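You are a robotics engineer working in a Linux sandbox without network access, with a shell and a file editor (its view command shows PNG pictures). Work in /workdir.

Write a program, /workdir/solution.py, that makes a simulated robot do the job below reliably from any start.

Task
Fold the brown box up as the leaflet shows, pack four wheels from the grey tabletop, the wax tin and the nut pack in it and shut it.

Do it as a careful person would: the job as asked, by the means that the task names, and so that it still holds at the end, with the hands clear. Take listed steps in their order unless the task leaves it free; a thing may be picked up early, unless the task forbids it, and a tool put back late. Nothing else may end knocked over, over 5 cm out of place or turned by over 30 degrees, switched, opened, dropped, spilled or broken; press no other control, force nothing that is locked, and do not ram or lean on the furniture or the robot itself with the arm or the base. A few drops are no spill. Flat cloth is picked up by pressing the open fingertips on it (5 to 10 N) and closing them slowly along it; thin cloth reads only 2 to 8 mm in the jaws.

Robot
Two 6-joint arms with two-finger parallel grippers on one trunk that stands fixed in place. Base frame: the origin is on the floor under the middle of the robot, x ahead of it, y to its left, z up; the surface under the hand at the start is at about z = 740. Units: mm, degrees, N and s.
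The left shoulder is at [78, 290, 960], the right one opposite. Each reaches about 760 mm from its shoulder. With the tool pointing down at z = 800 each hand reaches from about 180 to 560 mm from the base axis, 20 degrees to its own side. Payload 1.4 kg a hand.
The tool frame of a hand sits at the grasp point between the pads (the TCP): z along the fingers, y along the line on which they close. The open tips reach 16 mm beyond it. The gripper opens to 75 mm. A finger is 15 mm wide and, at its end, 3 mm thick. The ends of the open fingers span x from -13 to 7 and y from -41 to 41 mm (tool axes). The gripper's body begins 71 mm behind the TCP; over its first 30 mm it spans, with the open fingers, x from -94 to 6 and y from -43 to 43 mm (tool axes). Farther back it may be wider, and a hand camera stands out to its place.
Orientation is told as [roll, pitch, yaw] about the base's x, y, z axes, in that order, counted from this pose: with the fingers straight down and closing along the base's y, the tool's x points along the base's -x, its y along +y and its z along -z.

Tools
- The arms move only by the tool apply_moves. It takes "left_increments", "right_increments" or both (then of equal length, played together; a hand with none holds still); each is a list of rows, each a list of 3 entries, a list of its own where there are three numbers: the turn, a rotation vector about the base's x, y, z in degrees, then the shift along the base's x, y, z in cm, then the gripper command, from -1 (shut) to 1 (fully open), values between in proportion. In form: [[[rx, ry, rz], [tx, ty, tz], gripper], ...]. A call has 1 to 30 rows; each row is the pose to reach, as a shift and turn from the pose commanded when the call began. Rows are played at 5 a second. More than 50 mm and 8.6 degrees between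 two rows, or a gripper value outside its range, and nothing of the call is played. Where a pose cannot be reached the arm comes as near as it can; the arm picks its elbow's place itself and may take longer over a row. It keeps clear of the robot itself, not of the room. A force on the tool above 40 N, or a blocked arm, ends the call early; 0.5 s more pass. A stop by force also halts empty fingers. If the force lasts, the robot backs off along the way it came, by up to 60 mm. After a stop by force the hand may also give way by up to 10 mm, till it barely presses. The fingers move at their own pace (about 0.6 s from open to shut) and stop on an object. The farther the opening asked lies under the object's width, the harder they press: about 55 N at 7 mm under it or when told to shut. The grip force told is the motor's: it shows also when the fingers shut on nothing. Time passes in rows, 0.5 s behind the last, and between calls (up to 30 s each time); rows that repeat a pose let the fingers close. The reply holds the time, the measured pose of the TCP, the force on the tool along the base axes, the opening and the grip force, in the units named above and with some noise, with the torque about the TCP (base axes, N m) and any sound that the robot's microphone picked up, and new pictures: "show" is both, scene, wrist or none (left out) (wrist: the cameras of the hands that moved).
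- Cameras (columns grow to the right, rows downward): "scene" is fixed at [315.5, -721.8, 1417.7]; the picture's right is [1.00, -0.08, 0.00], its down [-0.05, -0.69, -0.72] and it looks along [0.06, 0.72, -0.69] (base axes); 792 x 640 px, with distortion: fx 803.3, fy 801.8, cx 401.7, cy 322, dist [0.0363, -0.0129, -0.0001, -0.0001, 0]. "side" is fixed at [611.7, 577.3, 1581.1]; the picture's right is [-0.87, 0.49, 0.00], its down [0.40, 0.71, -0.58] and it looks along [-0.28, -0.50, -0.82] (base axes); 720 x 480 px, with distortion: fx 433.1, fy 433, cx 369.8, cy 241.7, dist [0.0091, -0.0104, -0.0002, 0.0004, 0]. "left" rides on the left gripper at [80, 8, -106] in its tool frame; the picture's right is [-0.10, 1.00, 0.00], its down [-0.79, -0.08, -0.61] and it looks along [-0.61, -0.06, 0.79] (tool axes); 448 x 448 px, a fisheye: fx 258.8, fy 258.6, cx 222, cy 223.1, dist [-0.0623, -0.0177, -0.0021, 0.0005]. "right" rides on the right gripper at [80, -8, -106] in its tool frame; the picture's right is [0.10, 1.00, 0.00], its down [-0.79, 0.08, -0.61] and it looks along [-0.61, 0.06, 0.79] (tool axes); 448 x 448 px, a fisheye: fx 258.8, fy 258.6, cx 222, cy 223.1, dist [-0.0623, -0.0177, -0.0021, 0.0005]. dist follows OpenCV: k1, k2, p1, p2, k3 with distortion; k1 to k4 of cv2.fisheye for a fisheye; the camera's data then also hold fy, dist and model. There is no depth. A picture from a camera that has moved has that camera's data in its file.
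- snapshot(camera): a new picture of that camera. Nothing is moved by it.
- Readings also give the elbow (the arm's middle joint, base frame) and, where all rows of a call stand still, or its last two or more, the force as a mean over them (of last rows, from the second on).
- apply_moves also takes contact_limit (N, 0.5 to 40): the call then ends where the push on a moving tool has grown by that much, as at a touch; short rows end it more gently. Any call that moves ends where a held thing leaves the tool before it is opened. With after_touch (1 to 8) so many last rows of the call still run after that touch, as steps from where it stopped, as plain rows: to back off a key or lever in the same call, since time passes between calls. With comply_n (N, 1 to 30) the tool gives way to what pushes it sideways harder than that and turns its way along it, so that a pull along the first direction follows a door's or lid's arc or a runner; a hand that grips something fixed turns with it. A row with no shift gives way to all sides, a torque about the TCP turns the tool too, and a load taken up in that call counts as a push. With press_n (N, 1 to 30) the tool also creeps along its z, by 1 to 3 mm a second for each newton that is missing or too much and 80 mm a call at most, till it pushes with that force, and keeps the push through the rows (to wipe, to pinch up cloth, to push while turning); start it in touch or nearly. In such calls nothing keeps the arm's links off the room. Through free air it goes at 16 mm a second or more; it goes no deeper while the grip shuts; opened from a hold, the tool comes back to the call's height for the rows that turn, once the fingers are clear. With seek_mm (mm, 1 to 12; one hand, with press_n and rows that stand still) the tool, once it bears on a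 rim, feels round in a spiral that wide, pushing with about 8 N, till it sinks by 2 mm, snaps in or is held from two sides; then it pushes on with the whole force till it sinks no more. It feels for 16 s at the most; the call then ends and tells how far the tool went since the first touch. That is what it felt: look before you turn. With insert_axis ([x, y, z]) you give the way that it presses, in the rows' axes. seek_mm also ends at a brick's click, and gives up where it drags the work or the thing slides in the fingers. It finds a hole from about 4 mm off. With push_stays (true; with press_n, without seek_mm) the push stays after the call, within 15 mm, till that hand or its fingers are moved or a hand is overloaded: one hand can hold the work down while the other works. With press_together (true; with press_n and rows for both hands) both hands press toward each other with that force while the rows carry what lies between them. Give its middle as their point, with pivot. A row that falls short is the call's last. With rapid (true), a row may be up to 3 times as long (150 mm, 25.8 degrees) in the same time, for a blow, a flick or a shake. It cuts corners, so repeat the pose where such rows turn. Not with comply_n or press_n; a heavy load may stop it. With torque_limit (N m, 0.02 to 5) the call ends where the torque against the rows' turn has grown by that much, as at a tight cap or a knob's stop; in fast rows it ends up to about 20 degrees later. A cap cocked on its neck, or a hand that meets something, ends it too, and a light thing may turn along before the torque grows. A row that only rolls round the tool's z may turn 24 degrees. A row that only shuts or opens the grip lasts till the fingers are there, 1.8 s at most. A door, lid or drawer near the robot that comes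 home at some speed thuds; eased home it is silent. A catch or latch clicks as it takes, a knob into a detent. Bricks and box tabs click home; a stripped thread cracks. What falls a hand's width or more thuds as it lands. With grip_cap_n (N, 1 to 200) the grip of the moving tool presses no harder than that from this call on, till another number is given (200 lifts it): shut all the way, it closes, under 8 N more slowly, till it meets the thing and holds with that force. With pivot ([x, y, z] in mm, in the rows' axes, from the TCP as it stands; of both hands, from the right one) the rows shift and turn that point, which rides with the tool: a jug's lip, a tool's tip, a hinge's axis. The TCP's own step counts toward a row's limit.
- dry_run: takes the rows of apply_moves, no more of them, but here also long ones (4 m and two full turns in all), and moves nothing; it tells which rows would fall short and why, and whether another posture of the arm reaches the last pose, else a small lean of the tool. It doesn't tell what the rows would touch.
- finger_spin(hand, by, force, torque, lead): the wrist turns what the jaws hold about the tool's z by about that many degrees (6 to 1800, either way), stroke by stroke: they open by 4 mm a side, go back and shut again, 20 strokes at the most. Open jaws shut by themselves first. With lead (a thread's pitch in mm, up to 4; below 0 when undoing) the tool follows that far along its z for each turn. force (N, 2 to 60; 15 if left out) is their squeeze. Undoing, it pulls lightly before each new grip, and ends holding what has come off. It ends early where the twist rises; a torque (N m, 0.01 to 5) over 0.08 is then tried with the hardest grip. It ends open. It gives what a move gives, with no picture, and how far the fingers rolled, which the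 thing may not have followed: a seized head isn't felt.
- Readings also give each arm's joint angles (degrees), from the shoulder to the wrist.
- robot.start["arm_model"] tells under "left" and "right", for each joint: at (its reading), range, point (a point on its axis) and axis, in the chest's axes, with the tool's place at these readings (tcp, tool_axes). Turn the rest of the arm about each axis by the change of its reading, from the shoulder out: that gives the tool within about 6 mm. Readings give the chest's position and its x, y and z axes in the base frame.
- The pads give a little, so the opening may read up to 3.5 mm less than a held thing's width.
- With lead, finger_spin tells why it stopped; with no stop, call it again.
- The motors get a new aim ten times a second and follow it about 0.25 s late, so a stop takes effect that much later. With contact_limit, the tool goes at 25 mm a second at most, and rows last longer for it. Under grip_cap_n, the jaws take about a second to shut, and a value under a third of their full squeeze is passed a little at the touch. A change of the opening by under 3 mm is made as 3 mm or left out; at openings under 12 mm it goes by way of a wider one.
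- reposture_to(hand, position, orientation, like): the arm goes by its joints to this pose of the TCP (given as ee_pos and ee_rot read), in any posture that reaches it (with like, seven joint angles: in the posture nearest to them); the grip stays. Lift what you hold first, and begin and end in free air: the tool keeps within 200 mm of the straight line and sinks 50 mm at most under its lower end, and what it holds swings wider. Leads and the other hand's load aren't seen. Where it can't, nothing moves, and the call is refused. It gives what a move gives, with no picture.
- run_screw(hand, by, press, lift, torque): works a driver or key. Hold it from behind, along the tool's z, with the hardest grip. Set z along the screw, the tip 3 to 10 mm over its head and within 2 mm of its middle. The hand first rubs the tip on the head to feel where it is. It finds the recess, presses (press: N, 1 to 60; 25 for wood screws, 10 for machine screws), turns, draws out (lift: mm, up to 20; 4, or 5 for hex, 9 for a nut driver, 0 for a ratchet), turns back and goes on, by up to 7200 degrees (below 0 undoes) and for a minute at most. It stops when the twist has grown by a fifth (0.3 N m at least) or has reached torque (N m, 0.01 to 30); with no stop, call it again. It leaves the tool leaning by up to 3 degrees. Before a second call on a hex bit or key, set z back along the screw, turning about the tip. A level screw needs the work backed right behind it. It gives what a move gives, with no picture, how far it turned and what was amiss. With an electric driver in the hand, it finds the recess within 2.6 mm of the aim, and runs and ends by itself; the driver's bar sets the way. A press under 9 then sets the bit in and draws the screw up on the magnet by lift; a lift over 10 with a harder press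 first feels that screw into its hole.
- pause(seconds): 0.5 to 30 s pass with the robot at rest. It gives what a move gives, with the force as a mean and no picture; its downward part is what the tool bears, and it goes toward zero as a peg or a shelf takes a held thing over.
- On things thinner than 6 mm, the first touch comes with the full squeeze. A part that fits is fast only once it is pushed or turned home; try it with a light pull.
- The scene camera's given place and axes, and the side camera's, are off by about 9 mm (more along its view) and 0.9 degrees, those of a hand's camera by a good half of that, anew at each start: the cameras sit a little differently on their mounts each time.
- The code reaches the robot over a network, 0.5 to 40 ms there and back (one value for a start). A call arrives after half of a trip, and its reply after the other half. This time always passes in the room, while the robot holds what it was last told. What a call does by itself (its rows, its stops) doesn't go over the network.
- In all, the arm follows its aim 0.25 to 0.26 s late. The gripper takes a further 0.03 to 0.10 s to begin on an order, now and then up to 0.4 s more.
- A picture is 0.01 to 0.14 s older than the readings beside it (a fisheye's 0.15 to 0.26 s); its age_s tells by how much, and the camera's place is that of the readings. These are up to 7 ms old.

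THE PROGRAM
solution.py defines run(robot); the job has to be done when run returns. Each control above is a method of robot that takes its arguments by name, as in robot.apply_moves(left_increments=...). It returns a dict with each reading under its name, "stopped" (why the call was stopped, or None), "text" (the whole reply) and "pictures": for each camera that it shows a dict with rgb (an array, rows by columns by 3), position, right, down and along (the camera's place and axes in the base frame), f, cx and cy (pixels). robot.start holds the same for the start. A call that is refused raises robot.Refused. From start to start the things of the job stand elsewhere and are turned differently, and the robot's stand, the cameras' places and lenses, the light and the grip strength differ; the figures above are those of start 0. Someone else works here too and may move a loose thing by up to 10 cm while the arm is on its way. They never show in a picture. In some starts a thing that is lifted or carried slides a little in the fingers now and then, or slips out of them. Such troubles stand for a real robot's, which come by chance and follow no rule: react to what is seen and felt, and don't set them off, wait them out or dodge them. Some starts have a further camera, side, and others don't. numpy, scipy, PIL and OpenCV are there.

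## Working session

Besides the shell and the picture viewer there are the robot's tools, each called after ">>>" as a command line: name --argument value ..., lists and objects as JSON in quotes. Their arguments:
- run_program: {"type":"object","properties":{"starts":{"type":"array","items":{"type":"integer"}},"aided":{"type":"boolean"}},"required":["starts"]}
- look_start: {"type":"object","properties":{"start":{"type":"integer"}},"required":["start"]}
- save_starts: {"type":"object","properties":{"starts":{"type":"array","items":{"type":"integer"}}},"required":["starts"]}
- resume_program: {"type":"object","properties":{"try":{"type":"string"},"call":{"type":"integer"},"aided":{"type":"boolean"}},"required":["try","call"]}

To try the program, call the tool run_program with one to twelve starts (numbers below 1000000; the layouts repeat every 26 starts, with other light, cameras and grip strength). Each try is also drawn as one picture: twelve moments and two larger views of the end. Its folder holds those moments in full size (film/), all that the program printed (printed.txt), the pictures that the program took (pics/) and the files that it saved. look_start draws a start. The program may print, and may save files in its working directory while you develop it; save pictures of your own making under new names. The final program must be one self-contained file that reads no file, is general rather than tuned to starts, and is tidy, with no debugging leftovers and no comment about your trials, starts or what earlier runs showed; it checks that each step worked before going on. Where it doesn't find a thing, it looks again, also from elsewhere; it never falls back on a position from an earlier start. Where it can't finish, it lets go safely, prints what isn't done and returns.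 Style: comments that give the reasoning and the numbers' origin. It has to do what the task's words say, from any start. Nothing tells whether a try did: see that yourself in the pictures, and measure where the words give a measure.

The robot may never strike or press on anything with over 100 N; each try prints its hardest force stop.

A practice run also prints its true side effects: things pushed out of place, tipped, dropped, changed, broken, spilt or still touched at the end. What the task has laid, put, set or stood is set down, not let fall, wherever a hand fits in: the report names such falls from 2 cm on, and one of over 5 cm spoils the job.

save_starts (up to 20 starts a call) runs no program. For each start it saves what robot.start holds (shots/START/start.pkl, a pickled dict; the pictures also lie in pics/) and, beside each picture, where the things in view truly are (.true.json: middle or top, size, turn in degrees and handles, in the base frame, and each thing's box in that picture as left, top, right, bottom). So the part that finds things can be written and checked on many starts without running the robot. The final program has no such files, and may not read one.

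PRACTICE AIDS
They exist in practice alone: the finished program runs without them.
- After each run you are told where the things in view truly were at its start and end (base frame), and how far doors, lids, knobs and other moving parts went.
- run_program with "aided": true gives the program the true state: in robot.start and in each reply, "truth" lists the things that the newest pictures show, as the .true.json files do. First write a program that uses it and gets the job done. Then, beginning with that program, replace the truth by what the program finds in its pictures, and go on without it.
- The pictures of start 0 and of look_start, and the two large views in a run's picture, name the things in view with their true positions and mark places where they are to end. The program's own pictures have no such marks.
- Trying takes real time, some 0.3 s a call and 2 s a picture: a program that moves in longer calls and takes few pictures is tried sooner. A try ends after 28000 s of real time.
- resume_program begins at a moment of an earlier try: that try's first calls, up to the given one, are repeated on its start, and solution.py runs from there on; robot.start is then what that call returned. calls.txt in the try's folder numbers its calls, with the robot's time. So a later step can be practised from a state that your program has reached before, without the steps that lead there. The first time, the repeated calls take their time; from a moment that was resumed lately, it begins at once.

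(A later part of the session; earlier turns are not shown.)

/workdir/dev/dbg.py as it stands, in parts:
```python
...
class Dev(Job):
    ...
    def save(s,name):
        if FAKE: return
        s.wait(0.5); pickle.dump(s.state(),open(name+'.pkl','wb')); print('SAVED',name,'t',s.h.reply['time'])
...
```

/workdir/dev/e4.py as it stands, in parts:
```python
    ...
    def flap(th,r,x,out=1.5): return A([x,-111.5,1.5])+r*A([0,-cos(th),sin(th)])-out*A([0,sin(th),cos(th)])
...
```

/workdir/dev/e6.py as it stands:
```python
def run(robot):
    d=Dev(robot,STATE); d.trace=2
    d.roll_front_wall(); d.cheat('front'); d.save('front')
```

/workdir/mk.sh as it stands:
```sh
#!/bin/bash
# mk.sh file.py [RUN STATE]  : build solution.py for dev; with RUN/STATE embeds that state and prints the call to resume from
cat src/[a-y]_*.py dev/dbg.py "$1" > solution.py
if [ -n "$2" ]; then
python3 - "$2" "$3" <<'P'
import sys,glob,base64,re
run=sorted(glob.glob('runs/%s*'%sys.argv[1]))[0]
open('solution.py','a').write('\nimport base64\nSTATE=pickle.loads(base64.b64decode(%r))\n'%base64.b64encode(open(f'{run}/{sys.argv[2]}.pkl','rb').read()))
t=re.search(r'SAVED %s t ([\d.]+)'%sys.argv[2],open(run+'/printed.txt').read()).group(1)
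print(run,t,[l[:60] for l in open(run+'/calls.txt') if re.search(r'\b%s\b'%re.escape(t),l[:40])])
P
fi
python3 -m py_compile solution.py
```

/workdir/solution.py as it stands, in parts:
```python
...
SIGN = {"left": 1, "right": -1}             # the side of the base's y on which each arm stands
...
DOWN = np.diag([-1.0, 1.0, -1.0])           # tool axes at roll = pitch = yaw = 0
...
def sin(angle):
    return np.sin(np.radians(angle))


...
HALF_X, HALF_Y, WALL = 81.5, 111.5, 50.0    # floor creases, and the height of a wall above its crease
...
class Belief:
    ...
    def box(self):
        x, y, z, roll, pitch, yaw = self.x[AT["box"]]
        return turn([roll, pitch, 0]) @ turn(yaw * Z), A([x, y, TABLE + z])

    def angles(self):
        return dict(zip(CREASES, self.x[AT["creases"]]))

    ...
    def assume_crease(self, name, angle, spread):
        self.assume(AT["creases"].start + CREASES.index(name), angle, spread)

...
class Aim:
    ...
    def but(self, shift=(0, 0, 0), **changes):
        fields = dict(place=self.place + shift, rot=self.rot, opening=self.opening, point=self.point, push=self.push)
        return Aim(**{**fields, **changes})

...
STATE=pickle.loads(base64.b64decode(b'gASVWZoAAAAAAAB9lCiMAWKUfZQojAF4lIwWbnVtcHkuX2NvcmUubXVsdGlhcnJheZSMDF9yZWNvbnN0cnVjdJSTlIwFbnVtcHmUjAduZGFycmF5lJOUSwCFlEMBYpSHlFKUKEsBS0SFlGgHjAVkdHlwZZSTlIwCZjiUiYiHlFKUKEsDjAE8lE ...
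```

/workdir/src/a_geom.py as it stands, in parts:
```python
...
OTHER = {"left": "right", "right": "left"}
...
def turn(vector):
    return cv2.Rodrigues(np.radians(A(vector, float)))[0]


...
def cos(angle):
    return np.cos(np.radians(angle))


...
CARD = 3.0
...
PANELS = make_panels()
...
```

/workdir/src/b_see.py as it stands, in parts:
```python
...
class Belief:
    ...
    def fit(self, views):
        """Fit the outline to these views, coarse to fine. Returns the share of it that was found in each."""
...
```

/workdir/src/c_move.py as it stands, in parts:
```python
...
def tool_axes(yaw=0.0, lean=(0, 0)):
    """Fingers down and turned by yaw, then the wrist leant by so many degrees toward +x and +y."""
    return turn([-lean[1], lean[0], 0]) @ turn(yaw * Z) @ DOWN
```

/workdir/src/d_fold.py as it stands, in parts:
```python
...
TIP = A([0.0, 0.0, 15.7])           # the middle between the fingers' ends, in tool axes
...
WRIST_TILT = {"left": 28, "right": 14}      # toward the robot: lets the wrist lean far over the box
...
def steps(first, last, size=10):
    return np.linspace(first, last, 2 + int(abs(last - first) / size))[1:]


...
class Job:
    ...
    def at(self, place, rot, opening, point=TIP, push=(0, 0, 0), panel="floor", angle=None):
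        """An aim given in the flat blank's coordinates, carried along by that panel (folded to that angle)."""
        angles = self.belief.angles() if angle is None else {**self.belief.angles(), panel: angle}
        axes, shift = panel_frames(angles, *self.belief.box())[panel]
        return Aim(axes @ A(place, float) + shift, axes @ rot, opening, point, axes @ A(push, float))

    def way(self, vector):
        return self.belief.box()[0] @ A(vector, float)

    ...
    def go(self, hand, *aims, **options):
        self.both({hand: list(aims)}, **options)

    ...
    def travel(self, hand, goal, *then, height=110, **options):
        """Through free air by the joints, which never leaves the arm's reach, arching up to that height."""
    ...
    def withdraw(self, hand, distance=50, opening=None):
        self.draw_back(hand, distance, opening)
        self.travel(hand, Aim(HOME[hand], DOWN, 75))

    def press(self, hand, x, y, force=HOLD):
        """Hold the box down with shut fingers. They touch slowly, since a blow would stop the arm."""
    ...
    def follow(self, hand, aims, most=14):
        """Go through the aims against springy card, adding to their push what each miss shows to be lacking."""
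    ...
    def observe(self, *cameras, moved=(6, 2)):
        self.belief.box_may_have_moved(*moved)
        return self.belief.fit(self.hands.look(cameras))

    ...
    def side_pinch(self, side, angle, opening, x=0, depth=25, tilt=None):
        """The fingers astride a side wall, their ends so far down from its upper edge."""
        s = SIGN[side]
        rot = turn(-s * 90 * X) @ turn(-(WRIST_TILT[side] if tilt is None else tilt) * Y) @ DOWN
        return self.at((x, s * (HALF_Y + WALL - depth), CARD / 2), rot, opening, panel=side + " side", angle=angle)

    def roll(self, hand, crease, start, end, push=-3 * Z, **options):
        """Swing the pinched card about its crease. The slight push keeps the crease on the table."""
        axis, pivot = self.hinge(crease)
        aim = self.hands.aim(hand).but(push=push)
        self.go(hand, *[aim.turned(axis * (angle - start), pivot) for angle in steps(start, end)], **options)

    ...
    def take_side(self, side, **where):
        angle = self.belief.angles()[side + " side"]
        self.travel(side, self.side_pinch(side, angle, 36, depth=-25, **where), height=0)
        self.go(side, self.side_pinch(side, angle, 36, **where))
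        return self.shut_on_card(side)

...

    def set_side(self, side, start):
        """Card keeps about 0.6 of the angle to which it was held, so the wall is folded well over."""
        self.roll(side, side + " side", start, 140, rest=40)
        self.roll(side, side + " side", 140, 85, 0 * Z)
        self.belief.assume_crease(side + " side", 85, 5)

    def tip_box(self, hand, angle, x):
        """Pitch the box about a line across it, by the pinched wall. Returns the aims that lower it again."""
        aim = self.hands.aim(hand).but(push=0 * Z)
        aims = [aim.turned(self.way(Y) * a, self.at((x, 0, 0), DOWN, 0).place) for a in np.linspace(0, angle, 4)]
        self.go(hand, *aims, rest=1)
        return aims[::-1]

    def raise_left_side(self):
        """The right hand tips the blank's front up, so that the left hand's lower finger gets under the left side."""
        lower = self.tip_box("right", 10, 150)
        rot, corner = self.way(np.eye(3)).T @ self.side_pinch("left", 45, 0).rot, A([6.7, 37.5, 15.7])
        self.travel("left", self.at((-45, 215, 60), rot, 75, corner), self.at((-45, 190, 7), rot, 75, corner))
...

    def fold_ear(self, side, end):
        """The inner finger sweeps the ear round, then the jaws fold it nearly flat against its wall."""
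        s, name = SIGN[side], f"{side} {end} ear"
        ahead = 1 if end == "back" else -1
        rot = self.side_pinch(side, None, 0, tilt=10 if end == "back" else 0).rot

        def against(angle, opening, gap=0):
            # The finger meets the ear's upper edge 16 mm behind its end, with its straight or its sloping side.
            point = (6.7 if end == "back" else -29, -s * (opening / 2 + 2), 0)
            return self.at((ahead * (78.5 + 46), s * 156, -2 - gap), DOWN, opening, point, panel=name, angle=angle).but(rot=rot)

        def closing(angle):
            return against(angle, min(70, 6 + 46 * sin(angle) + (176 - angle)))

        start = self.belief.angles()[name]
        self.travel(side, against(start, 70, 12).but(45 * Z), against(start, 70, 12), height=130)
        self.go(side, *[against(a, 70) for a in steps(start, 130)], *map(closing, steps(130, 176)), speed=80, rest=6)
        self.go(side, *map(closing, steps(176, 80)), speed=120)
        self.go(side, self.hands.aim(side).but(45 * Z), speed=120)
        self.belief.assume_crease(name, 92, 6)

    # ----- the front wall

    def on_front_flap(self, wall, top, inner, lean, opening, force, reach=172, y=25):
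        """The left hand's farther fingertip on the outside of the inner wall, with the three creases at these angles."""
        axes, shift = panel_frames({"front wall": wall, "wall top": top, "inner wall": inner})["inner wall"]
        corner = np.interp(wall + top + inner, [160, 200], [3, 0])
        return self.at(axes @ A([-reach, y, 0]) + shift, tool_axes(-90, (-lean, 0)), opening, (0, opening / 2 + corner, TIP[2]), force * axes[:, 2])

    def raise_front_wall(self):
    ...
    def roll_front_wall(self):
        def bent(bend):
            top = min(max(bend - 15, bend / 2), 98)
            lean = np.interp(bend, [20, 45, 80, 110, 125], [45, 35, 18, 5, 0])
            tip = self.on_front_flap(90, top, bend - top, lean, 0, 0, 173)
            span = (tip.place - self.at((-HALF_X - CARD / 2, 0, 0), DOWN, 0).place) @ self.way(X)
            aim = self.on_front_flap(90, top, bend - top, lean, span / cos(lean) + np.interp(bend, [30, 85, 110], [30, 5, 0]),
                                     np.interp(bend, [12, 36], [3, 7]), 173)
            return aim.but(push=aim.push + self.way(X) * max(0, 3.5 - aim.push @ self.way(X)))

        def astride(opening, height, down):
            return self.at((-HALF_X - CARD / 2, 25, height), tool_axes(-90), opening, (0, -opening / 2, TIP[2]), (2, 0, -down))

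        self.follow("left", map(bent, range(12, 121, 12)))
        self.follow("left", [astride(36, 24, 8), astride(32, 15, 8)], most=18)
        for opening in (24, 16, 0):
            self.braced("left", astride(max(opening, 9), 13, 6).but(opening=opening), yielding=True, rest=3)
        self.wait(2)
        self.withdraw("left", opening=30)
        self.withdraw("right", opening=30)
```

View /workdir/dev/v.png

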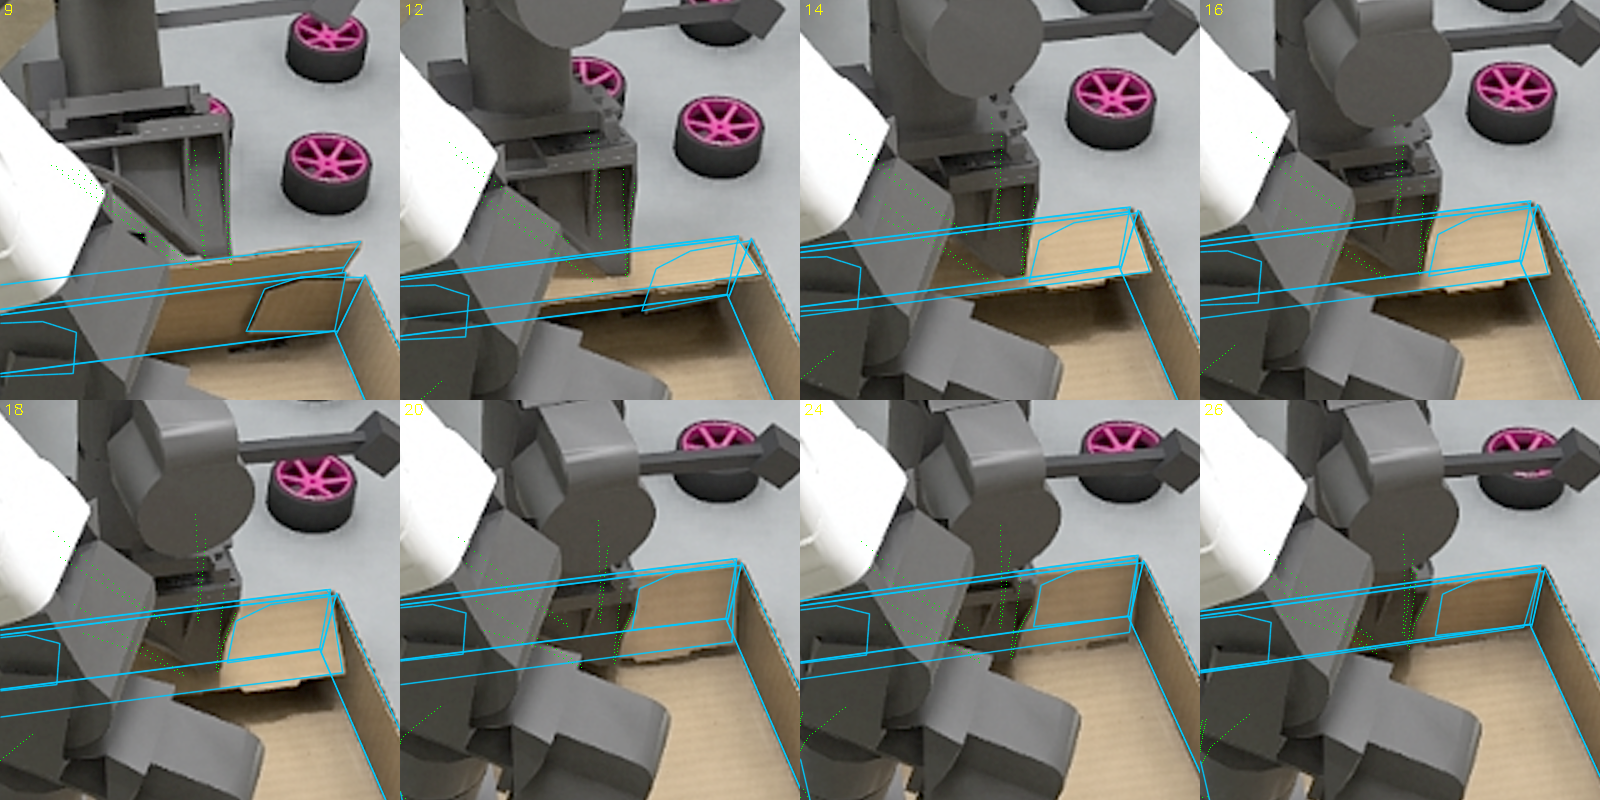

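View /workdir/start0/pics/000_scene.png

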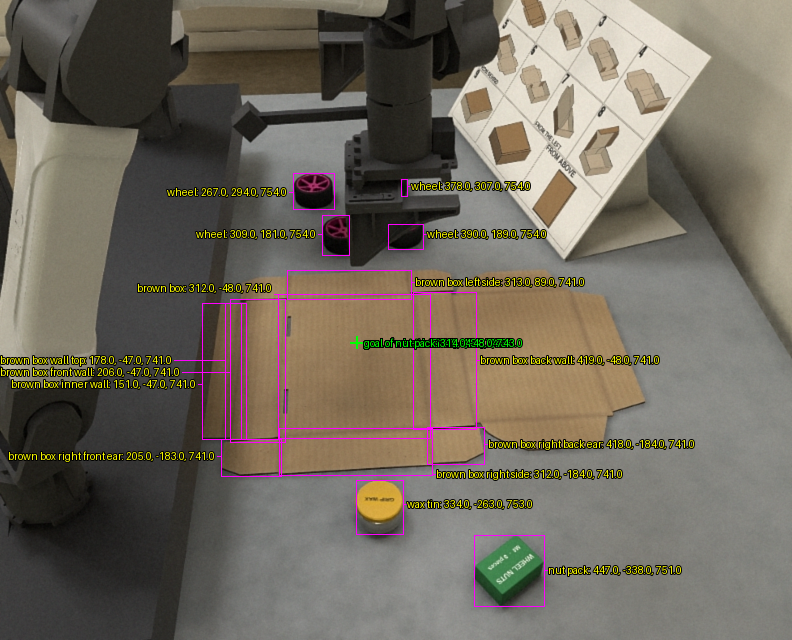

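```bash
cd /workdir
python3 - <<'P'
import re
s=open('src/d_fold.py').read()
a=s.index('    def set_side('); b=s.index('    def tip_box(')
s=s[:a]+'''    def set_side(self, side, start):
        """Card keeps about 0.57 of the angle to which it was held, so the wall is folded to 165 degrees.
        The wrist can't follow that far: the jaws open and the outer fingertip alone presses it down."""
        s, name = SIGN[side], side + " side"
        self.roll(side, name, start, 135)
        x = (self.hands.aim(side).place - self.belief.box()[1]) @ self.way(X)

        def pressing(angle, lean, opening, force):
            rot = self.side_pinch(side, 90 + lean, 0, tilt=WRIST_TILT[side] * min(1, abs(lean - 8) / 37)).rot
            aim = self.at((x, s * (HALF_Y + 27), 0), DOWN, opening, (-3, s * opening / 2, TIP[2]), panel=name, angle=angle)
            return aim.but(rot=rot, push=self.way([0, -s * force * max(0, sin(angle) - 0.3), -force]))

        self.go(side, pressing(138, 45, 3, 8), pressing(145, 30, 20, 10), pressing(155, 15, 36, 12), pressing(165, 8, 45, 16), rest=18, yielding=True)
        self.go(side, pressing(150, 8, 45, 4), pressing(120, 5, 45, 1), pressing(85, 0, 45, 0).but(self.way([0, s * 14, 0])), yielding=True)
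        self.belief.assume_crease(name, 93, 5)

'''+s[b:]
a=s.index('    def fold_ear('); b=s.index('    # ----- the front wall')
s=s[:a]+'''    def fold_ear(self, side, end):
        """The inner finger sweeps the ear round, then the jaws fold it nearly flat against its wall."""
        s, name = SIGN[side], f"{side} {end} ear"
        ahead = 1 if end == "back" else -1
        rot = self.side_pinch(side, 90, 0, tilt=10 if end == "back" else 5).rot

        def against(angle, opening, gap=0):
            # A finger touches the ear's upper edge 15 mm behind its end, with its straight or its sloping side.
            point = (6.7 if end == "back" else -28, -s * (opening / 2 + 2), 0.7)
            return self.at((ahead * (78.5 + 40), s * 159, -2 - gap), DOWN, opening, point, panel=name, angle=angle).but(rot=rot)

        def closing(angle):
            return against(angle, min(70, 6 + 40 * sin(angle) + (162 - angle)))

        self.belief.assume_crease(side + " side", 90, 3)
        start = self.belief.angles()[name]
        self.travel(side, against(start, 70, 12).but(45 * Z), against(start, 70, 12), height=130)
        self.go(side, *[against(a, 70) for a in steps(start, 130)], *map(closing, steps(130, 162)), speed=80, rest=25, yielding=True)
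        self.go(side, *map(closing, steps(162, 80)), speed=120, yielding=True)
        self.go(side, self.hands.aim(side).but(45 * Z), speed=120)
        self.belief.assume_crease(name, 86, 6)

'''+s[b:]
open('src/d_fold.py','w').write(s)
P
tail -22 runs/033_start24/solution.py | cut -c1-200 | head -18; cat runs/033_start24/printed.txt | cut -c1-200 | tail -32; grep -n "^def run" -A8 runs/040_start24/solution.py runs/038_start24/solution.py | cut -c1-200
```

```text
    def survey(s):
        b,H=s.b,s.h
        H.move({h:[Aim([330,SIGN[h]*150,980],tool_axes(-SIGN[h]*20),75)] for h in SIGN},speed=150,rest=2,show='both')
        V=H.look(['scene','left','right']); f=find_blank(b,V)
        b.assume(0,f[0],15);b.assume(1,f[1],15);b.assume(5,f[2],3)
        print([b.measure_fingertips(v) for v in V[1:]],[b.fit([v]) for v in V])
        for h,sg in SIGN.items():
            o=OTHER[h]; H.move({o:[Aim([300,-sg*330,960],DOWN,75)]},speed=150)
            for p,yaw,lean in (((60,sg*20,110),-sg*60,(0,0)),((50,sg*90,90),sg*20,(0,sg*25)),((110,sg*40,130),0,(-15,0))):
                H.move({h:[s.at(p,tool_axes(yaw,lean),75,(0,0,0))]},speed=150,rest=2,show='wrist')
                v,=H.look([h]); t=b.measure_fingertips(v); x=b.x.copy(); sh=b.fit([v]); print(h,t,np.round(sh,2),b.joint_error(h),b.x[AT[h]][:3],b.x[[0,1,2,5]])
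            H.move({h:[Aim([300,sg*330,960],DOWN,75)]},speed=150)
        print('truth',tstr(s.r.start))
def run(robot):
    d=Dev(robot,STATE); d.trace=2
    for side in ('right','left'):
        d.press(OTHER[side],10,-SIGN[side]*50,10)
        d.fold_ear(side,'front'); d.withdraw(OTHER[side]); d.withdraw(side,0); d.cheat('fe'+side)
press:780 l 10,50,15 d -2,-1,1 F 1,-1,1 w0 box=396,-56,742,1,0 sL=82 sR=82 
press:781 l 10,50,-1 d -2,-1,6 F 1,0,4 w0 box=396,-56,741,1,0 sL=82 sR=82 
press:782 l 10,50,2 d -2,-1,2 F 1,-2,10 w0 box=396,-56,741,1,0 sL=82 sR=82 
fold_ear:890 r -118,-135,46 d -2,0,-1 F 0,-1,1 w69 box=396,-56,741,1,0 sL=82 sR=82 
fold_ear:891 r -42,-103,51 d -4,5,2 F -3,-1,3 w18 box=396,-56,741,1,0 feR=148 sL=82 sR=83 
fold_ear:892 r -89,-80,54 d -1,-0,0 F 4,1,-2 w70 box=396,-56,741,1,0 feR=81 sL=82 sR=82 
fold_ear:893 r -89,-80,99 d 0,-0,1 F 0,-1,-3 w70 box=396,-56,741,1,0 sL=82 feR=81 sR=82 
withdraw:772 l 10,50,52 d -1,-2,-0 F 7,-4,-1 w0 box=396,-56,741,1,0 sL=82 feR=81 sR=82 
withdraw:773 l -102,277,221 d -1,-1,1 F 3,-1,0 w75 box=396,-56,741,1,0 feR=81 sR=82 
withdraw:772 r -89,-80,99 d 1,0,1 F 1,-1,-2 w70 box=396,-56,741,1,0 feR=81 sR=82 
withdraw:773 r -107,-323,221 d 0,-0,0 F 2,0,-1 w72 box=396,-56,741,1,0 sL=82 sR=82 feR=81 
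== feright box=[396. -56. 741.   1.   0.] sL=82.0 sR=82.0 feR=81.0
   fit [0.8 1.  0.9] [395.  -55.9  -0.9   0.6]
press:780 r 10,-50,15 d -1,0,-1 F -1,-0,1 w0 box=396,-56,741,1,0 sR=82 feR=81 sL=82 
press:781 r 10,-50,-1 d -1,0,6 F 0,-1,5 w0 box=396,-56,741,1,0 sR=82 feR=81 sL=82 
press:782 r 10,-50,2 d -2,-0,2 F -1,-0,8 w0 box=396,-56,741,1,0 sR=82 feR=81 sL=82 
fold_ear:890 l -118,135,46 d -2,1,-2 F 1,0,2 w69 box=396,-56,741,1,0 sR=82 feR=81 sL=82 
fold_ear:891 l -42,104,51 d -5,-6,4 F -3,0,2 w18 box=396,-56,741,1,0 feL=140 sR=82 sL=83 feR=81 
fold_ear:892 l -89,81,55 d -0,1,0 F 2,-2,-0 w70 box=396,-56,741,1,0 feL=76 sR=82 feR=81 sL=82 
fold_ear:893 l -89,81,100 d 0,0,1 F 0,0,-2 w70 box=396,-56,741,1,0 sR=82 feL=76 feR=81 sL=82 
withdraw:772 r 10,-50,52 d -0,0,-0 F -1,-1,-3 w0 box=396,-56,741,1,0 sR=82 feL=76 feR=81 sL=82 
withdraw:773 r -109,-323,221 d -1,-1,1 F 2,0,-0 w75 box=396,-56,741,1,0 feL=76 sL=82 feR=81 
withdraw:772 l -89,81,100 d 0,-0,1 F 1,1,-1 w70 box=396,-56,741,1,0 feL=76 sL=82 feR=81 
withdraw:773 l -102,277,221 d -1,0,1 F -0,-1,-1 w73 box=396,-56,741,1,0 feL=76 sL=82 feR=81 sR=82 
== feleft box=[396. -56. 741.   1.   0.] feL=76.0 sL=82.0 feR=81.0 sR=82.0
   fit [0.8 1.  0.9] [395.2 -55.7  -0.9   0.5]
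SAVED ears t 219.6
runs/040_start24/solution.py:1049:def run(robot):
runs/040_start24/solution.py-1050-    d=Dev(robot,STATE); d.trace=0
runs/040_start24/solution.py-1051-    d.raise_front_wall(); d.save('up'); d.trace=3
runs/040_start24/solution.py-1052-    d.roll_front_wall(); d.cheat('front'); d.save('front')
runs/040_start24/solution.py-1053-
runs/040_start24/solution.py-1054-import base64
runs/040_start24/solution.py-1055-STATE=pickle.loads(base64.b64decode(b'gASVHJoAAAAAAAB9lCiMAWKUfZQojAF4lIwWbnVtcHkuX2NvcmUubXVsdGlhcnJheZSMDF9yZWNvbnN0cnVjdJSTlIwFbnVtcHmUjAduZGFycmF5lJOUSwCFlEMBYpSH
--
runs/038_start24/solution.py:1031:def run(robot):
runs/038_start24/solution.py-1032-    d=Dev(robot,STATE); d.trace=2
runs/038_start24/solution.py-1033-    d.fold_front_wall(); d.cheat('front'); d.save('front')
runs/038_start24/solution.py-1034-
runs/038_start24/solution.py-1035-import base64
runs/038_start24/solution.py-1036-STATE=pickle.loads(base64.b64decode(b'gASVHJoAAAAAAAB9lCiMAWKUfZQojAF4lIwWbnVtcHkuX2NvcmUubXVsdGlhcnJheZSMDF9yZWNvbnN0cnVjdJSTlIwFbnVtcHmUjAduZGFycmF5lJOUSwCFlEMBYpSH
```

```bash
cd /workdir && cat > dev/e7.py <<'E'
def run(robot):
    d=Dev(robot,STATE); d.trace=2
    for side in ('right','left'):
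        d.take_side(side,x=0 if side=='right' else -35); d.set_side(side,82); d.withdraw(side); d.observe('scene')
    d.save('sides'); d.trace=1
    for side in ('right','left'):
        d.press(OTHER[side],10,-SIGN[side]*50,10)
        d.fold_ear(side,'front'); d.withdraw(OTHER[side]); d.withdraw(side,0); d.observe('scene')
    d.save('ears')
E
./mk.sh dev/e7.py 032 sides && python3 dev/fake.py
```

```text
runs/032_start24 164.3 ['90 164.3 s pause\n']
set_side:902 ['left'] {'table': 6}
fake done, t=98
```

>>> resume_program --try "runs/032_start24" --call 90 --aided true

```text
start 24: the program ran to its end; ended at 269 s after 46 calls; force stops 0; side effects: none; picture: runs/043_start24/film.png
truly, at the start (base frame, mm): brown box middle [340.0, -43.0, 742.0], turned -83.0 degrees; wheel middle [318.0, 181.0, 754.0], turned -80.0 degrees; brown box inside top [341.0, -42.0, 743.0], turned -83.0 degrees; wheel middle [361.0, 320.0, 754.0], turned -74.0 degrees; wheel middle [463.0, 341.0, 754.0], turned -44.0 degrees; wheel middle [414.0, 187.0, 754.0], turned -52.0 degrees; wax tin middle [570.0, -275.0, 753.0], turned -9.0 degrees; nut pack middle [399.0, -339.0, 751.0], turned -177.0 degrees; brown box front wall middle [234.0, -56.0, 741.0], turned to 0.0 degrees (shut 90.0, open 0.0); brown box wall top middle [206.0, -59.0, 741.0], turned to 0.0 degrees (shut 90.0, open 0.0); brown box inner wall middle [179.0, -62.0, 741.0], turned to 0.0 degrees (shut 90.0, open 0.0); brown box right front ear middle [250.0, -191.0, 742.0], turned to 0.0 degrees (shut 90.0, open 0.0); brown box right side middle [356.0, -178.0, 742.0], turned to -0.0 degrees (shut 90.0, open 0.0); brown box left front ear middle [216.0, 79.0, 742.0], turned to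 0.0 degrees (shut 90.0, open 0.0); brown box left side middle [323.0, 93.0, 742.0], turned to -0.0 degrees (shut 90.0, open 0.0); brown box back wall middle [445.0, -29.0, 742.0], turned to -0.0 degrees (shut 90.0, open 0.0)
truly, at the end (base frame, mm): brown box middle [410.0, -58.0, 741.0], turned -80.0 degrees; wheel middle [318.0, 182.0, 754.0], turned -80.0 degrees; brown box inside top [412.0, -58.0, 743.0], turned -80.0 degrees; wheel middle [361.0, 320.0, 754.0], turned -74.0 degrees; wheel middle [463.0, 341.0, 754.0], turned -44.0 degrees; wheel middle [414.0, 187.0, 754.0], turned -52.0 degrees; wax tin middle [570.0, -275.0, 753.0], turned -9.0 degrees; nut pack middle [399.0, -339.0, 751.0], turned -177.0 degrees; brown box left side middle [390.0, 55.0, 766.0], turned to 82.3 degrees (shut 90.0, open 0.0); brown box right front ear middle [327.0, -175.0, 768.0], turned to 31.0 degrees (shut 90.0, open 0.0); brown box left front ear middle [314.0, 11.0, 770.0], turned to 82.2 degrees (shut 90.0, open 0.0); brown box right side middle [431.0, -171.0, 766.0], turned to 82.2 degrees (shut 90.0, open 0.0); brown box left back ear middle [494.0, 74.0, 766.0], turned to -1.2 degrees (shut 90.0, open 0.0); brown box inner wall middle [252.0, -88.0, 742.0], turned to -0.0 degrees (shut 90.0, open 0.0); brown box front wall middle [306.0, -78.0, 742.0], turned to 0.0 degrees (shut 90.0, open 0.0); brown box wall top middle [278.0, -83.0, 742.0], turned to 0.2 degrees (shut 90.0, open 0.0)
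truly, parts that move: brown box front wall turns from 90 (shut) to 0 (open) degrees: 0 at the start, 0 to 0.6 on the way, 0 at the end; brown box wall top turns from 90 (shut) to 0 (open) degrees: 0 at the start, 0 to 0.2 on the way, 0.2 at the end; brown box inner wall turns from 90 (shut) to 0 (open) degrees: 0 at the start, 0 to 0 on the way, -0 at the end; brown box right front ear turns from 90 (shut) to 0 (open) degrees: 0 at the start, -1.2 to 58.4 on the way, 31 at the end; brown box right side turns from 90 (shut) to 0 (open) degrees: -0 at the start, -0 to 135.3 on the way, 82.2 at the end; brown box left front ear turns from 90 (shut) to 0 (open) degrees: 0 at the start, -1.2 to 141.3 on the way, 82.2 at the end; brown box left side turns from 90 (shut) to 0 (open) degrees: -0 at the start, -0 to 134.4 on the way, 82.3 at the end; brown box back wall turns from 90 (shut) to 0 (open) degrees: -0 at the start, -0.1 to 0.1 on the way, 0 at the end
,1,-1 F 2,-1,-3 w45 box=394,-35,742,-1,0 sR=82 beR=2
9 withdr:793 r -107,-323,221 d -2,1,0 F -1,0,-0 w75 box=394,-35,742,-1,0 sL=82 sR=82
10 OBS [394.7 -55.7   0.5] -> [393.5 -35.   -1.5] true (394.0, -35.0, 742.0, -1.0, 0) [83.] sL=80/82 sR=92/82
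11 take_s:879 l -35,124,75 d -1,1,-1 F -0,0,2 w36 box=394,-35,742,-1,0 sL=82 sR=82
12 take_s:880 l -35,116,26 d -2,1,-2 F -1,0,2 w36 box=394,-35,742,-1,0 sL=82 sR=82
13 take_s:881 l -35,116,26 d -1,-1,-1 F -0,-0,1 w2 box=395,-32,741,-1,0 sL=81 sR=82
14 take_s:881 l -36,114,25 d -0,-0,-0 F -1,3,4 w2 box=395,-32,742,-1,0 sL=81 sR=82
15 set_si:894 l -36,95,18 d -4,2,1 F -4,5,4 w2 box=396,-32,741,-1,0 sL=134 sR=82
16 set_si:902 l -36,86,10 d -0,31,4 F -2,7,18 w44 box=396,-41,741,0,0 sL=82 sR=82
17 set_si:903 l -36,129,28 d -0,0,-1 F 4,-4,-2 w45 box=396,-56,742,2,0 sL=82 sR=82
18 withdr:792 l -41,129,78 d -0,0,-0 F 2,-0,-1 w45 box=396,-56,742,2,0 sL=82 sR=82
19 withdr:793 l -110,252,221 d -1,1,1 F 3,-0,1 w75 box=396,-56,742,2,0 sL=82 sR=82 beR=2
20 OBS [393.5 -35.   -1.5] -> [394.7 -55.4   1.5] true (396.0, -56.0, 742.0, 2.0, 0) [81.] sL=81/82 sR=92/82
SAVED sides t 209.7
20 press:800 l 10,50,15 d -1,-0,0 F -1,1,3 w0 
20 press:801 l 10,50,-1 d -2,-0,6 F 0,2,5 w0 
20 press:802 l 10,50,2 d -1,2,2 F -1,-0,10 w0 
20 fold_e:942 r -118,-128,49 d -2,0,-1 F 0,-0,1 w69 
20 fold_e:943 r -42,-96,49 d -21,9,2 F -5,1,5 w19 
20 fold_e:944 r -89,-73,49 d -1,-1,0 F 3,1,-1 w70 
20 fold_e:945 r -89,-73,94 d 0,0,1 F 1,-0,-3 w70 
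20 withdr:792 l 10,69,48 d -1,-0,-2 F 4,-2,-2 w0 
20 withdr:793 l -98,278,221 d -1,1,1 F 2,-2,-0 w75 
20 withdr:792 r -89,-73,94 d 0,0,1 F 1,-0,-2 w70 
20 withdr:793 r -113,-322,221 d -0,0,0 F -3,2,-2 w73 
21 OBS [394.7 -55.4   1.5] -> [409.4 -59.1  10. ] true (410.0, -59.0, 742.0, 11.0, 0) [85.] sL=80/82 feR=86/31 sR=90/82
21 press:800 r 10,-50,15 d -1,-0,-2 F -1,-0,2 w0 
21 press:801 r 10,-50,-1 d -1,1,7 F -0,-1,5 w0 
21 press:802 r 10,-50,2 d -1,-1,3 F 4,-0,10 w0 
21 fold_e:942 l -118,128,49 d -2,1,-1 F -0,1,1 w69 
21 fold_e:943 l -42,96,49 d -5,-3,3 F -3,1,3 w18 
21 fold_e:944 l -89,73,49 d -0,1,-1 F 2,-3,-2 w70 
21 fold_e:945 l -89,73,94 d -0,1,-1 F 0,-0,-2 w70 
21 withdr:792 r 7,-68,48 d 1,1,1 F 4,1,-1 w0 
21 withdr:793 r -173,-295,221 d -1,0,1 F 3,-1,0 w75 
21 withdr:792 l -89,73,94 d -0,0,-1 F 0,1,-1 w70 
21 withdr:793 l -69,296,221 d -0,-0,2 F 1,-1,-0 w73 
22 OBS [409.4 -59.1  10. ] -> [409.4 -58.7   9.9] true (410.0, -58.0, 741.0, 10.0, 0) [85.] sL=81/82 feR=86/31 feL=80/82 sR=90/82
SAVED ears t 268.6
```

```bash
cd /workdir && head -10 runs/043_start24/printed.txt | cut -c1-220; python3 dev/ov.py 043 right 90 4 5 6 7 && cp dev/v.png dev/v2.png && python3 dev/ov.py 043 left 90 14 15 16 17 && python3 -c "
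import cv2,numpy as np
cv2.imwrite('dev/v.png',np.vstack([cv2.imread('dev/v2.png'),cv2.imread('dev/v.png')]))"
```

```text
1 take_s:879 r 0,-123,76 d -1,-0,-1 F 0,-1,1 w36 box=396,-56,742,1,0 sR=82
2 take_s:880 r -0,-115,26 d -1,-1,-1 F 1,-1,2 w36 box=396,-56,742,1,0 sR=82
3 take_s:881 r -0,-115,26 d -1,1,-1 F 0,-0,2 w2 box=397,-59,741,1,0 sR=82
4 take_s:881 r -1,-114,25 d -0,0,-0 F -0,-1,2 w2 box=397,-59,741,1,0 sR=82
5 set_si:894 r -1,-94,18 d -4,-0,-0 F -4,-5,5 w2 box=398,-58,741,1,0 sR=135 sL=82
6 set_si:902 r -1,-86,10 d 1,-26,4 F 4,-3,16 w45 box=397,-50,741,0,0 sR=86 beR=2
7 set_si:903 r -1,-129,28 d -2,0,-1 F 3,2,-2 w45 box=394,-35,742,-1,0 sR=82 beR=2
8 withdr:792 r -4,-129,78 d -1,1,-1 F 2,-1,-3 w45 box=394,-35,742,-1,0 sR=82 beR=2
9 withdr:793 r -107,-323,221 d -2,1,0 F -1,0,-0 w75 box=394,-35,742,-1,0 sL=82 sR=82
10 OBS [394.7 -55.7   0.5] -> [393.5 -35.   -1.5] true (394.0, -35.0, 742.0, -1.0, 0) [83.] sL=80/82 sR=92/82
```

View /workdir/dev/v.png

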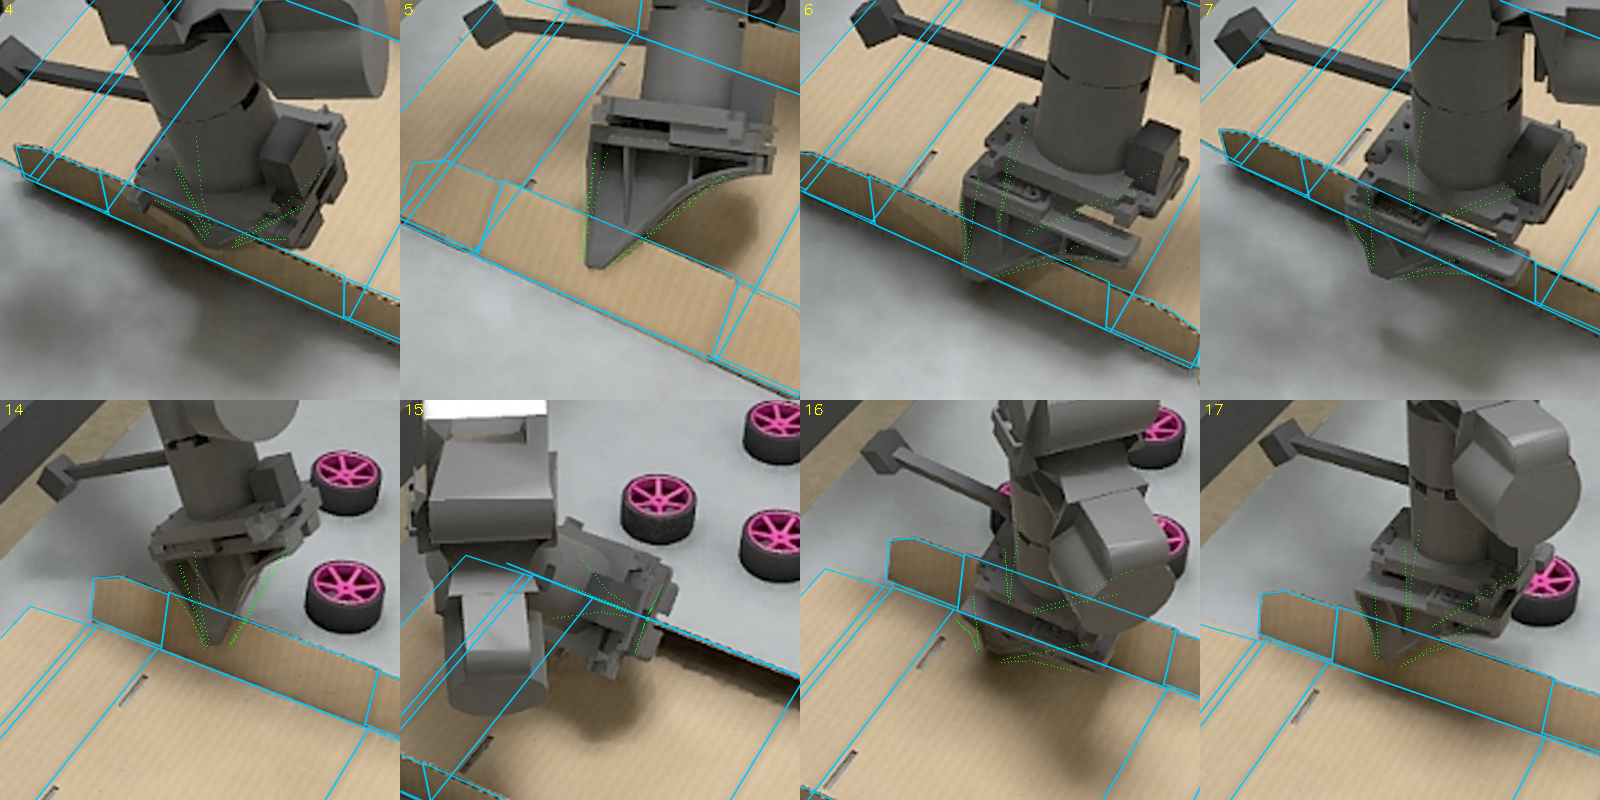

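```bash
cd /workdir
python3 - <<'P'
s=open('src/d_fold.py').read()
a=s.index('    def set_side('); b=s.index('    def tip_box(')
s=s[:a]+'''    def crush(self, hand, name, along, angle=165, yaw=0, tilt=0, seconds=4):
        """Card keeps only about 0.57 of the angle to which it was held, so a raised panel is folded nearly flat.
        One fingertip stands on the panel next to it and pins the box, while the closing jaws sweep it over."""
        panel, lean = PANELS[name], 24
        out = np.cross(Z, panel.axis)
        distance = ((panel.corners - panel.pivot[:2]) @ out[:2]).max() + 7
        spot = panel.pivot + along * np.abs(panel.axis) - distance * out + CARD / 2 * Z
        upright = turn(-tilt * np.cross(Z, np.abs(panel.axis))) @ tool_axes(yaw)
        inner, slope = -np.sign(upright[:, 1] @ out), np.tan(np.radians(180 - angle))
        last = distance * slope / (sin(lean) + cos(lean) * slope) - 1.5

        def astride(leaning, opening, force, lift=0):
            point = (6.7 if tilt else -3, inner * (opening / 2 + 1.5), TIP[2])
            return self.at(spot + lift * Z, turn(panel.axis * leaning) @ upright, opening, point, -force * Z, panel.parent)

        sweep = [astride(np.interp(w, [55, 75], [lean, 4]), w, 22) for w in steps(75, last, 6)]
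        self.travel(hand, astride(4, 75, 0, 65), astride(4, 75, 0, 12), height=0)
        self.go(hand, astride(4, 75, 0, -4), speed=20)
        self.go(hand, astride(4, 75, 18), *sweep, rest=5 * seconds, yielding=True)
        self.go(hand, *sweep[::-2], astride(4, 75, 16), astride(4, 75, 0), astride(4, 75, 0, 65), speed=100, yielding=True)
        self.belief.assume_crease(name, 0.57 * angle, 4)

    def set_side(self, side, start):
        self.roll(side, side + " side", start, 135, rest=8)
        self.roll(side, side + " side", 135, 80, 0 * Z)
        self.belief.assume_crease(side + " side", 78, 5)

'''+s[b:]
open('src/d_fold.py','w').write(s)
P
cat > dev/e7.py <<'E'
def run(robot):
    d=Dev(robot,STATE); d.trace=2
    for side in ('right','left'):
        d.crush(side,side+' side',0,tilt=10); d.withdraw(side,0); d.observe('scene')
    d.save('sides'); d.trace=1
    for side in ('right','left'):
        d.press(OTHER[side],10,-SIGN[side]*50,10)
        d.fold_ear(side,'front'); d.withdraw(OTHER[side]); d.withdraw(side,0); d.observe('scene')
    d.save('ears')
E
./mk.sh dev/e7.py 032 sides && python3 dev/fake.py
```

```text
runs/032_start24 164.3 ['90 164.3 s pause\n']
crush:908 ['right'] {'table': -7}
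crush:909 ['right'] {'table': -7}
crush:908 ['left'] {'table': -29}
crush:909 ['left'] {'table': -29}
fake done, t=94
```

>>> resume_program --try "runs/032_start24" --call 90 --aided true

```text
start 24: the program ran to its end; ended at 263 s after 42 calls; force stops 0; side effects: none; picture: runs/044_start24/film.png
truly, at the start (base frame, mm): brown box middle [340.0, -43.0, 742.0], turned -83.0 degrees; wheel middle [318.0, 181.0, 754.0], turned -80.0 degrees; brown box inside top [341.0, -42.0, 743.0], turned -83.0 degrees; wheel middle [361.0, 320.0, 754.0], turned -74.0 degrees; wheel middle [463.0, 341.0, 754.0], turned -44.0 degrees; wheel middle [414.0, 187.0, 754.0], turned -52.0 degrees; wax tin middle [570.0, -275.0, 753.0], turned -9.0 degrees; nut pack middle [399.0, -339.0, 751.0], turned -177.0 degrees; brown box front wall middle [234.0, -56.0, 741.0], turned to 0.0 degrees (shut 90.0, open 0.0); brown box wall top middle [206.0, -59.0, 741.0], turned to 0.0 degrees (shut 90.0, open 0.0); brown box inner wall middle [179.0, -62.0, 741.0], turned to 0.0 degrees (shut 90.0, open 0.0); brown box right front ear middle [250.0, -191.0, 742.0], turned to 0.0 degrees (shut 90.0, open 0.0); brown box right side middle [356.0, -178.0, 742.0], turned to -0.0 degrees (shut 90.0, open 0.0); brown box left front ear middle [216.0, 79.0, 742.0], turned to 0.0 degrees (shut 90.0, open 0.0); brown box left side middle [323.0, 93.0, 742.0], turned to -0.0 degrees (shut 90.0, open 0.0); brown box back wall middle [445.0, -29.0, 742.0], turned to -0.0 degrees (shut 90.0, open 0.0)
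truly, at the end (base frame, mm): brown box middle [399.0, -54.0, 741.0], turned -90.0 degrees; wheel middle [318.0, 182.0, 754.0], turned -80.0 degrees; brown box inside top [400.0, -54.0, 743.0], turned -90.0 degrees; wheel middle [361.0, 320.0, 754.0], turned -74.0 degrees; wheel middle [463.0, 341.0, 754.0], turned -44.0 degrees; wheel middle [414.0, 187.0, 754.0], turned -52.0 degrees; wax tin middle [570.0, -275.0, 753.0], turned -9.0 degrees; nut pack middle [399.0, -339.0, 751.0], turned -177.0 degrees; brown box left front ear middle [315.0, 32.0, 770.0], turned to 79.6 degrees (shut 90.0, open 0.0); brown box left side middle [398.0, 61.0, 766.0], turned to 82.3 degrees (shut 90.0, open 0.0); brown box right side middle [399.0, -169.0, 766.0], turned to 82.3 degrees (shut 90.0, open 0.0); brown box right front ear middle [315.0, -140.0, 770.0], turned to 80.0 degrees (shut 90.0, open 0.0); brown box left back ear middle [504.0, 61.0, 766.0], turned to -0.2 degrees (shut 90.0, open 0.0); brown box front wall middle [292.0, -54.0, 742.0], turned to 0.0 degrees (shut 90.0, open 0.0); brown box wall top middle [264.0, -54.0, 742.0], turned to 0.0 degrees (shut 90.0, open 0.0); brown box inner wall middle [237.0, -54.0, 742.0], turned to -0.0 degrees (shut 90.0, open 0.0)
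truly, parts that move: brown box front wall turns from 90 (shut) to 0 (open) degrees: 0 at the start, 0 to 0.6 on the way, 0 at the end; brown box wall top turns from 90 (shut) to 0 (open) degrees: 0 at the start, 0 to 0 on the way, 0 at the end; brown box inner wall turns from 90 (shut) to 0 (open) degrees: 0 at the start, 0 to 0 on the way, -0 at the end; brown box right front ear turns from 90 (shut) to 0 (open) degrees: 0 at the start, -7.4 to 143.3 on the way, 80 at the end; brown box right side turns from 90 (shut) to 0 (open) degrees: -0 at the start, -0 to 138.1 on the way, 82.3 at the end; brown box left front ear turns from 90 (shut) to 0 (open) degrees: 0 at the start, -6.8 to 138.5 on the way, 79.6 at the end; brown box left side turns from 90 (shut) to 0 (open) degrees: -0 at the start, -0 to 137.8 on the way, 82.3 at the end; brown box back wall turns from 90 (shut) to 0 (open) degrees: -0 at the start, -0 to 0.1 on the way, 0 at the end
crush:907 r 0,-55,-1 d -2,0,6 F -0,-1,5 w75 box=396,-56,741,1,0 sR=82
3 crush:908 r 0,-55,3 d -5,-13,-2 F -2,-3,22 w22 box=397,-54,741,0,0 sR=138 beR=-9 feR=-7 sL=82
4 crush:909 r 0,-55,68 d -1,-2,-1 F 1,-1,-2 w75 box=397,-52,741,0,0 sR=82
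5 withdr:792 r 0,-55,68 d -1,-2,-1 F 0,0,-1 w75 box=397,-52,741,0,0 sR=82
6 withdr:793 r -107,-323,221 d -1,1,0 F -1,1,-1 w75 box=397,-52,741,0,0 sL=82 sR=82
7 OBS [394.7 -55.7   0.5] -> [396.4 -52.   -0.6] true (397.0, -52.0, 741.0, 0.0, 0) [81.] sL=81/82 sR=94/82
8 crush:906 l -0,55,15 d -0,-1,0 F 0,1,2 w75 box=397,-52,741,0,0 sL=82 sR=82
9 crush:907 l -0,55,-1 d -1,-0,6 F 0,1,6 w74 box=397,-52,741,0,0 sL=82 sR=82
10 crush:908 l -0,55,3 d -6,18,-1 F -2,3,22 w22 box=398,-52,741,0,0 sL=138 beL=-7 feL=-7 sR=82
11 crush:909 l -0,55,68 d 1,3,-1 F -0,1,-1 w75 box=398,-54,742,0,0 sL=82 sR=82
12 withdr:792 l -0,55,68 d 1,3,-1 F -0,1,-1 w75 box=398,-54,742,0,0 sL=82 sR=82
13 withdr:793 l -109,271,221 d -1,-1,-0 F 3,-2,1 w75 box=398,-54,742,0,0 sL=82 sR=82
14 OBS [396.4 -52.   -0.6] -> [396.8 -53.8  -0.5] true (398.0, -54.0, 742.0, 0.0, 0) [82.] sL=81/82 sR=94/82
SAVED sides t 204.3
14 press:800 l 10,50,15 d -1,-1,-1 F -1,0,2 w0 
14 press:801 l 10,50,-1 d -1,-0,6 F -1,1,5 w0 
14 press:802 l 10,50,2 d -1,1,2 F 3,0,9 w0 
14 fold_e:953 r -118,-128,49 d -1,-0,-1 F 0,-0,3 w69 
14 fold_e:954 r -42,-96,49 d -5,5,2 F -2,0,3 w19 
14 fold_e:955 r -89,-73,49 d -1,0,0 F 3,1,-1 w70 
14 fold_e:956 r -89,-73,94 d -0,0,1 F 2,-1,-3 w70 
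14 withdr:792 l 10,69,48 d -0,1,-1 F 3,-3,-1 w0 
14 withdr:793 l -109,273,221 d -0,1,1 F 3,-1,1 w75 
14 withdr:792 r -89,-73,94 d -0,1,1 F 1,-1,-2 w70 
14 withdr:793 r -104,-327,221 d -0,0,-0 F 0,1,-1 w73 
15 OBS [396.8 -53.8  -0.5] -> [397.3 -54.7  -0.1] true (398.0, -55.0, 741.0, 0.0, 0) [86.] sL=81/82 sR=90/82 feR=86/80
15 press:800 r 10,-50,15 d -3,0,-1 F -3,-1,2 w0 
15 press:801 r 10,-50,-1 d -4,0,7 F -2,-1,6 w0 
15 press:802 r 10,-50,2 d -4,-1,3 F 0,-1,9 w0 
15 fold_e:953 l -118,128,49 d -2,1,-2 F -1,1,2 w72 
15 fold_e:954 l -42,96,49 d -6,-3,3 F -3,1,3 w19 
15 fold_e:955 l -89,73,49 d -1,0,1 F 2,-2,-2 w70 
15 fold_e:956 l -89,73,94 d -0,-1,1 F -1,1,-1 w70 
15 withdr:792 r 10,-69,48 d -1,1,-1 F 0,-1,-1 w0 
15 withdr:793 r -107,-325,221 d -3,1,1 F -2,1,-1 w75 
15 withdr:792 l -89,73,94 d -0,-1,2 F 1,0,-1 w70 
15 withdr:793 l -108,275,221 d -1,1,2 F -3,-1,-2 w72 
16 OBS [397.3 -54.7  -0.1] -> [397.6 -54.   -0.5] true (399.0, -54.0, 741.0, 0.0, 0) [85.] feL=78/80 sL=81/82 sR=90/82 feR=86/80
SAVED ears t 262.6
```

```bash
cd /workdir
python3 - <<'P'
s=open('src/d_fold.py').read()
a=s.index('    def set_side('); b=s.index('    def tip_box(')
s=s[:a]+'''    def set_side(self, side, start):
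        """Card keeps about 0.6 of the angle to which it was held, so the wall is folded over till its ears touch."""
        self.roll(side, side + " side", start, 140, rest=40)
        self.roll(side, side + " side", 140, 85, 0 * Z)
        self.belief.assume_crease(side + " side", 82, 3)

'''+s[b:]
s=s.replace('''        self.belief.assume_crease(side + " side", 90, 3)
        start =''','''        start =''').replace('rot = self.side_pinch(side, 90, 0, tilt=10 if','rot = self.side_pinch(side, None, 0, tilt=10 if')
s=s.replace('''        self.follow("left", map(bent, range(12, 121, 12)))''','''        self.roll("right", "right side", 93, 89, -5 * Z)
        self.follow("left", map(bent, range(12, 121, 12)))''')
open('src/d_fold.py','w').write(s)
P
./mk.sh dev/e6.py 040 up
```

```text
runs/040_start24 247.1 ['139 247.1 s pause\n']
```

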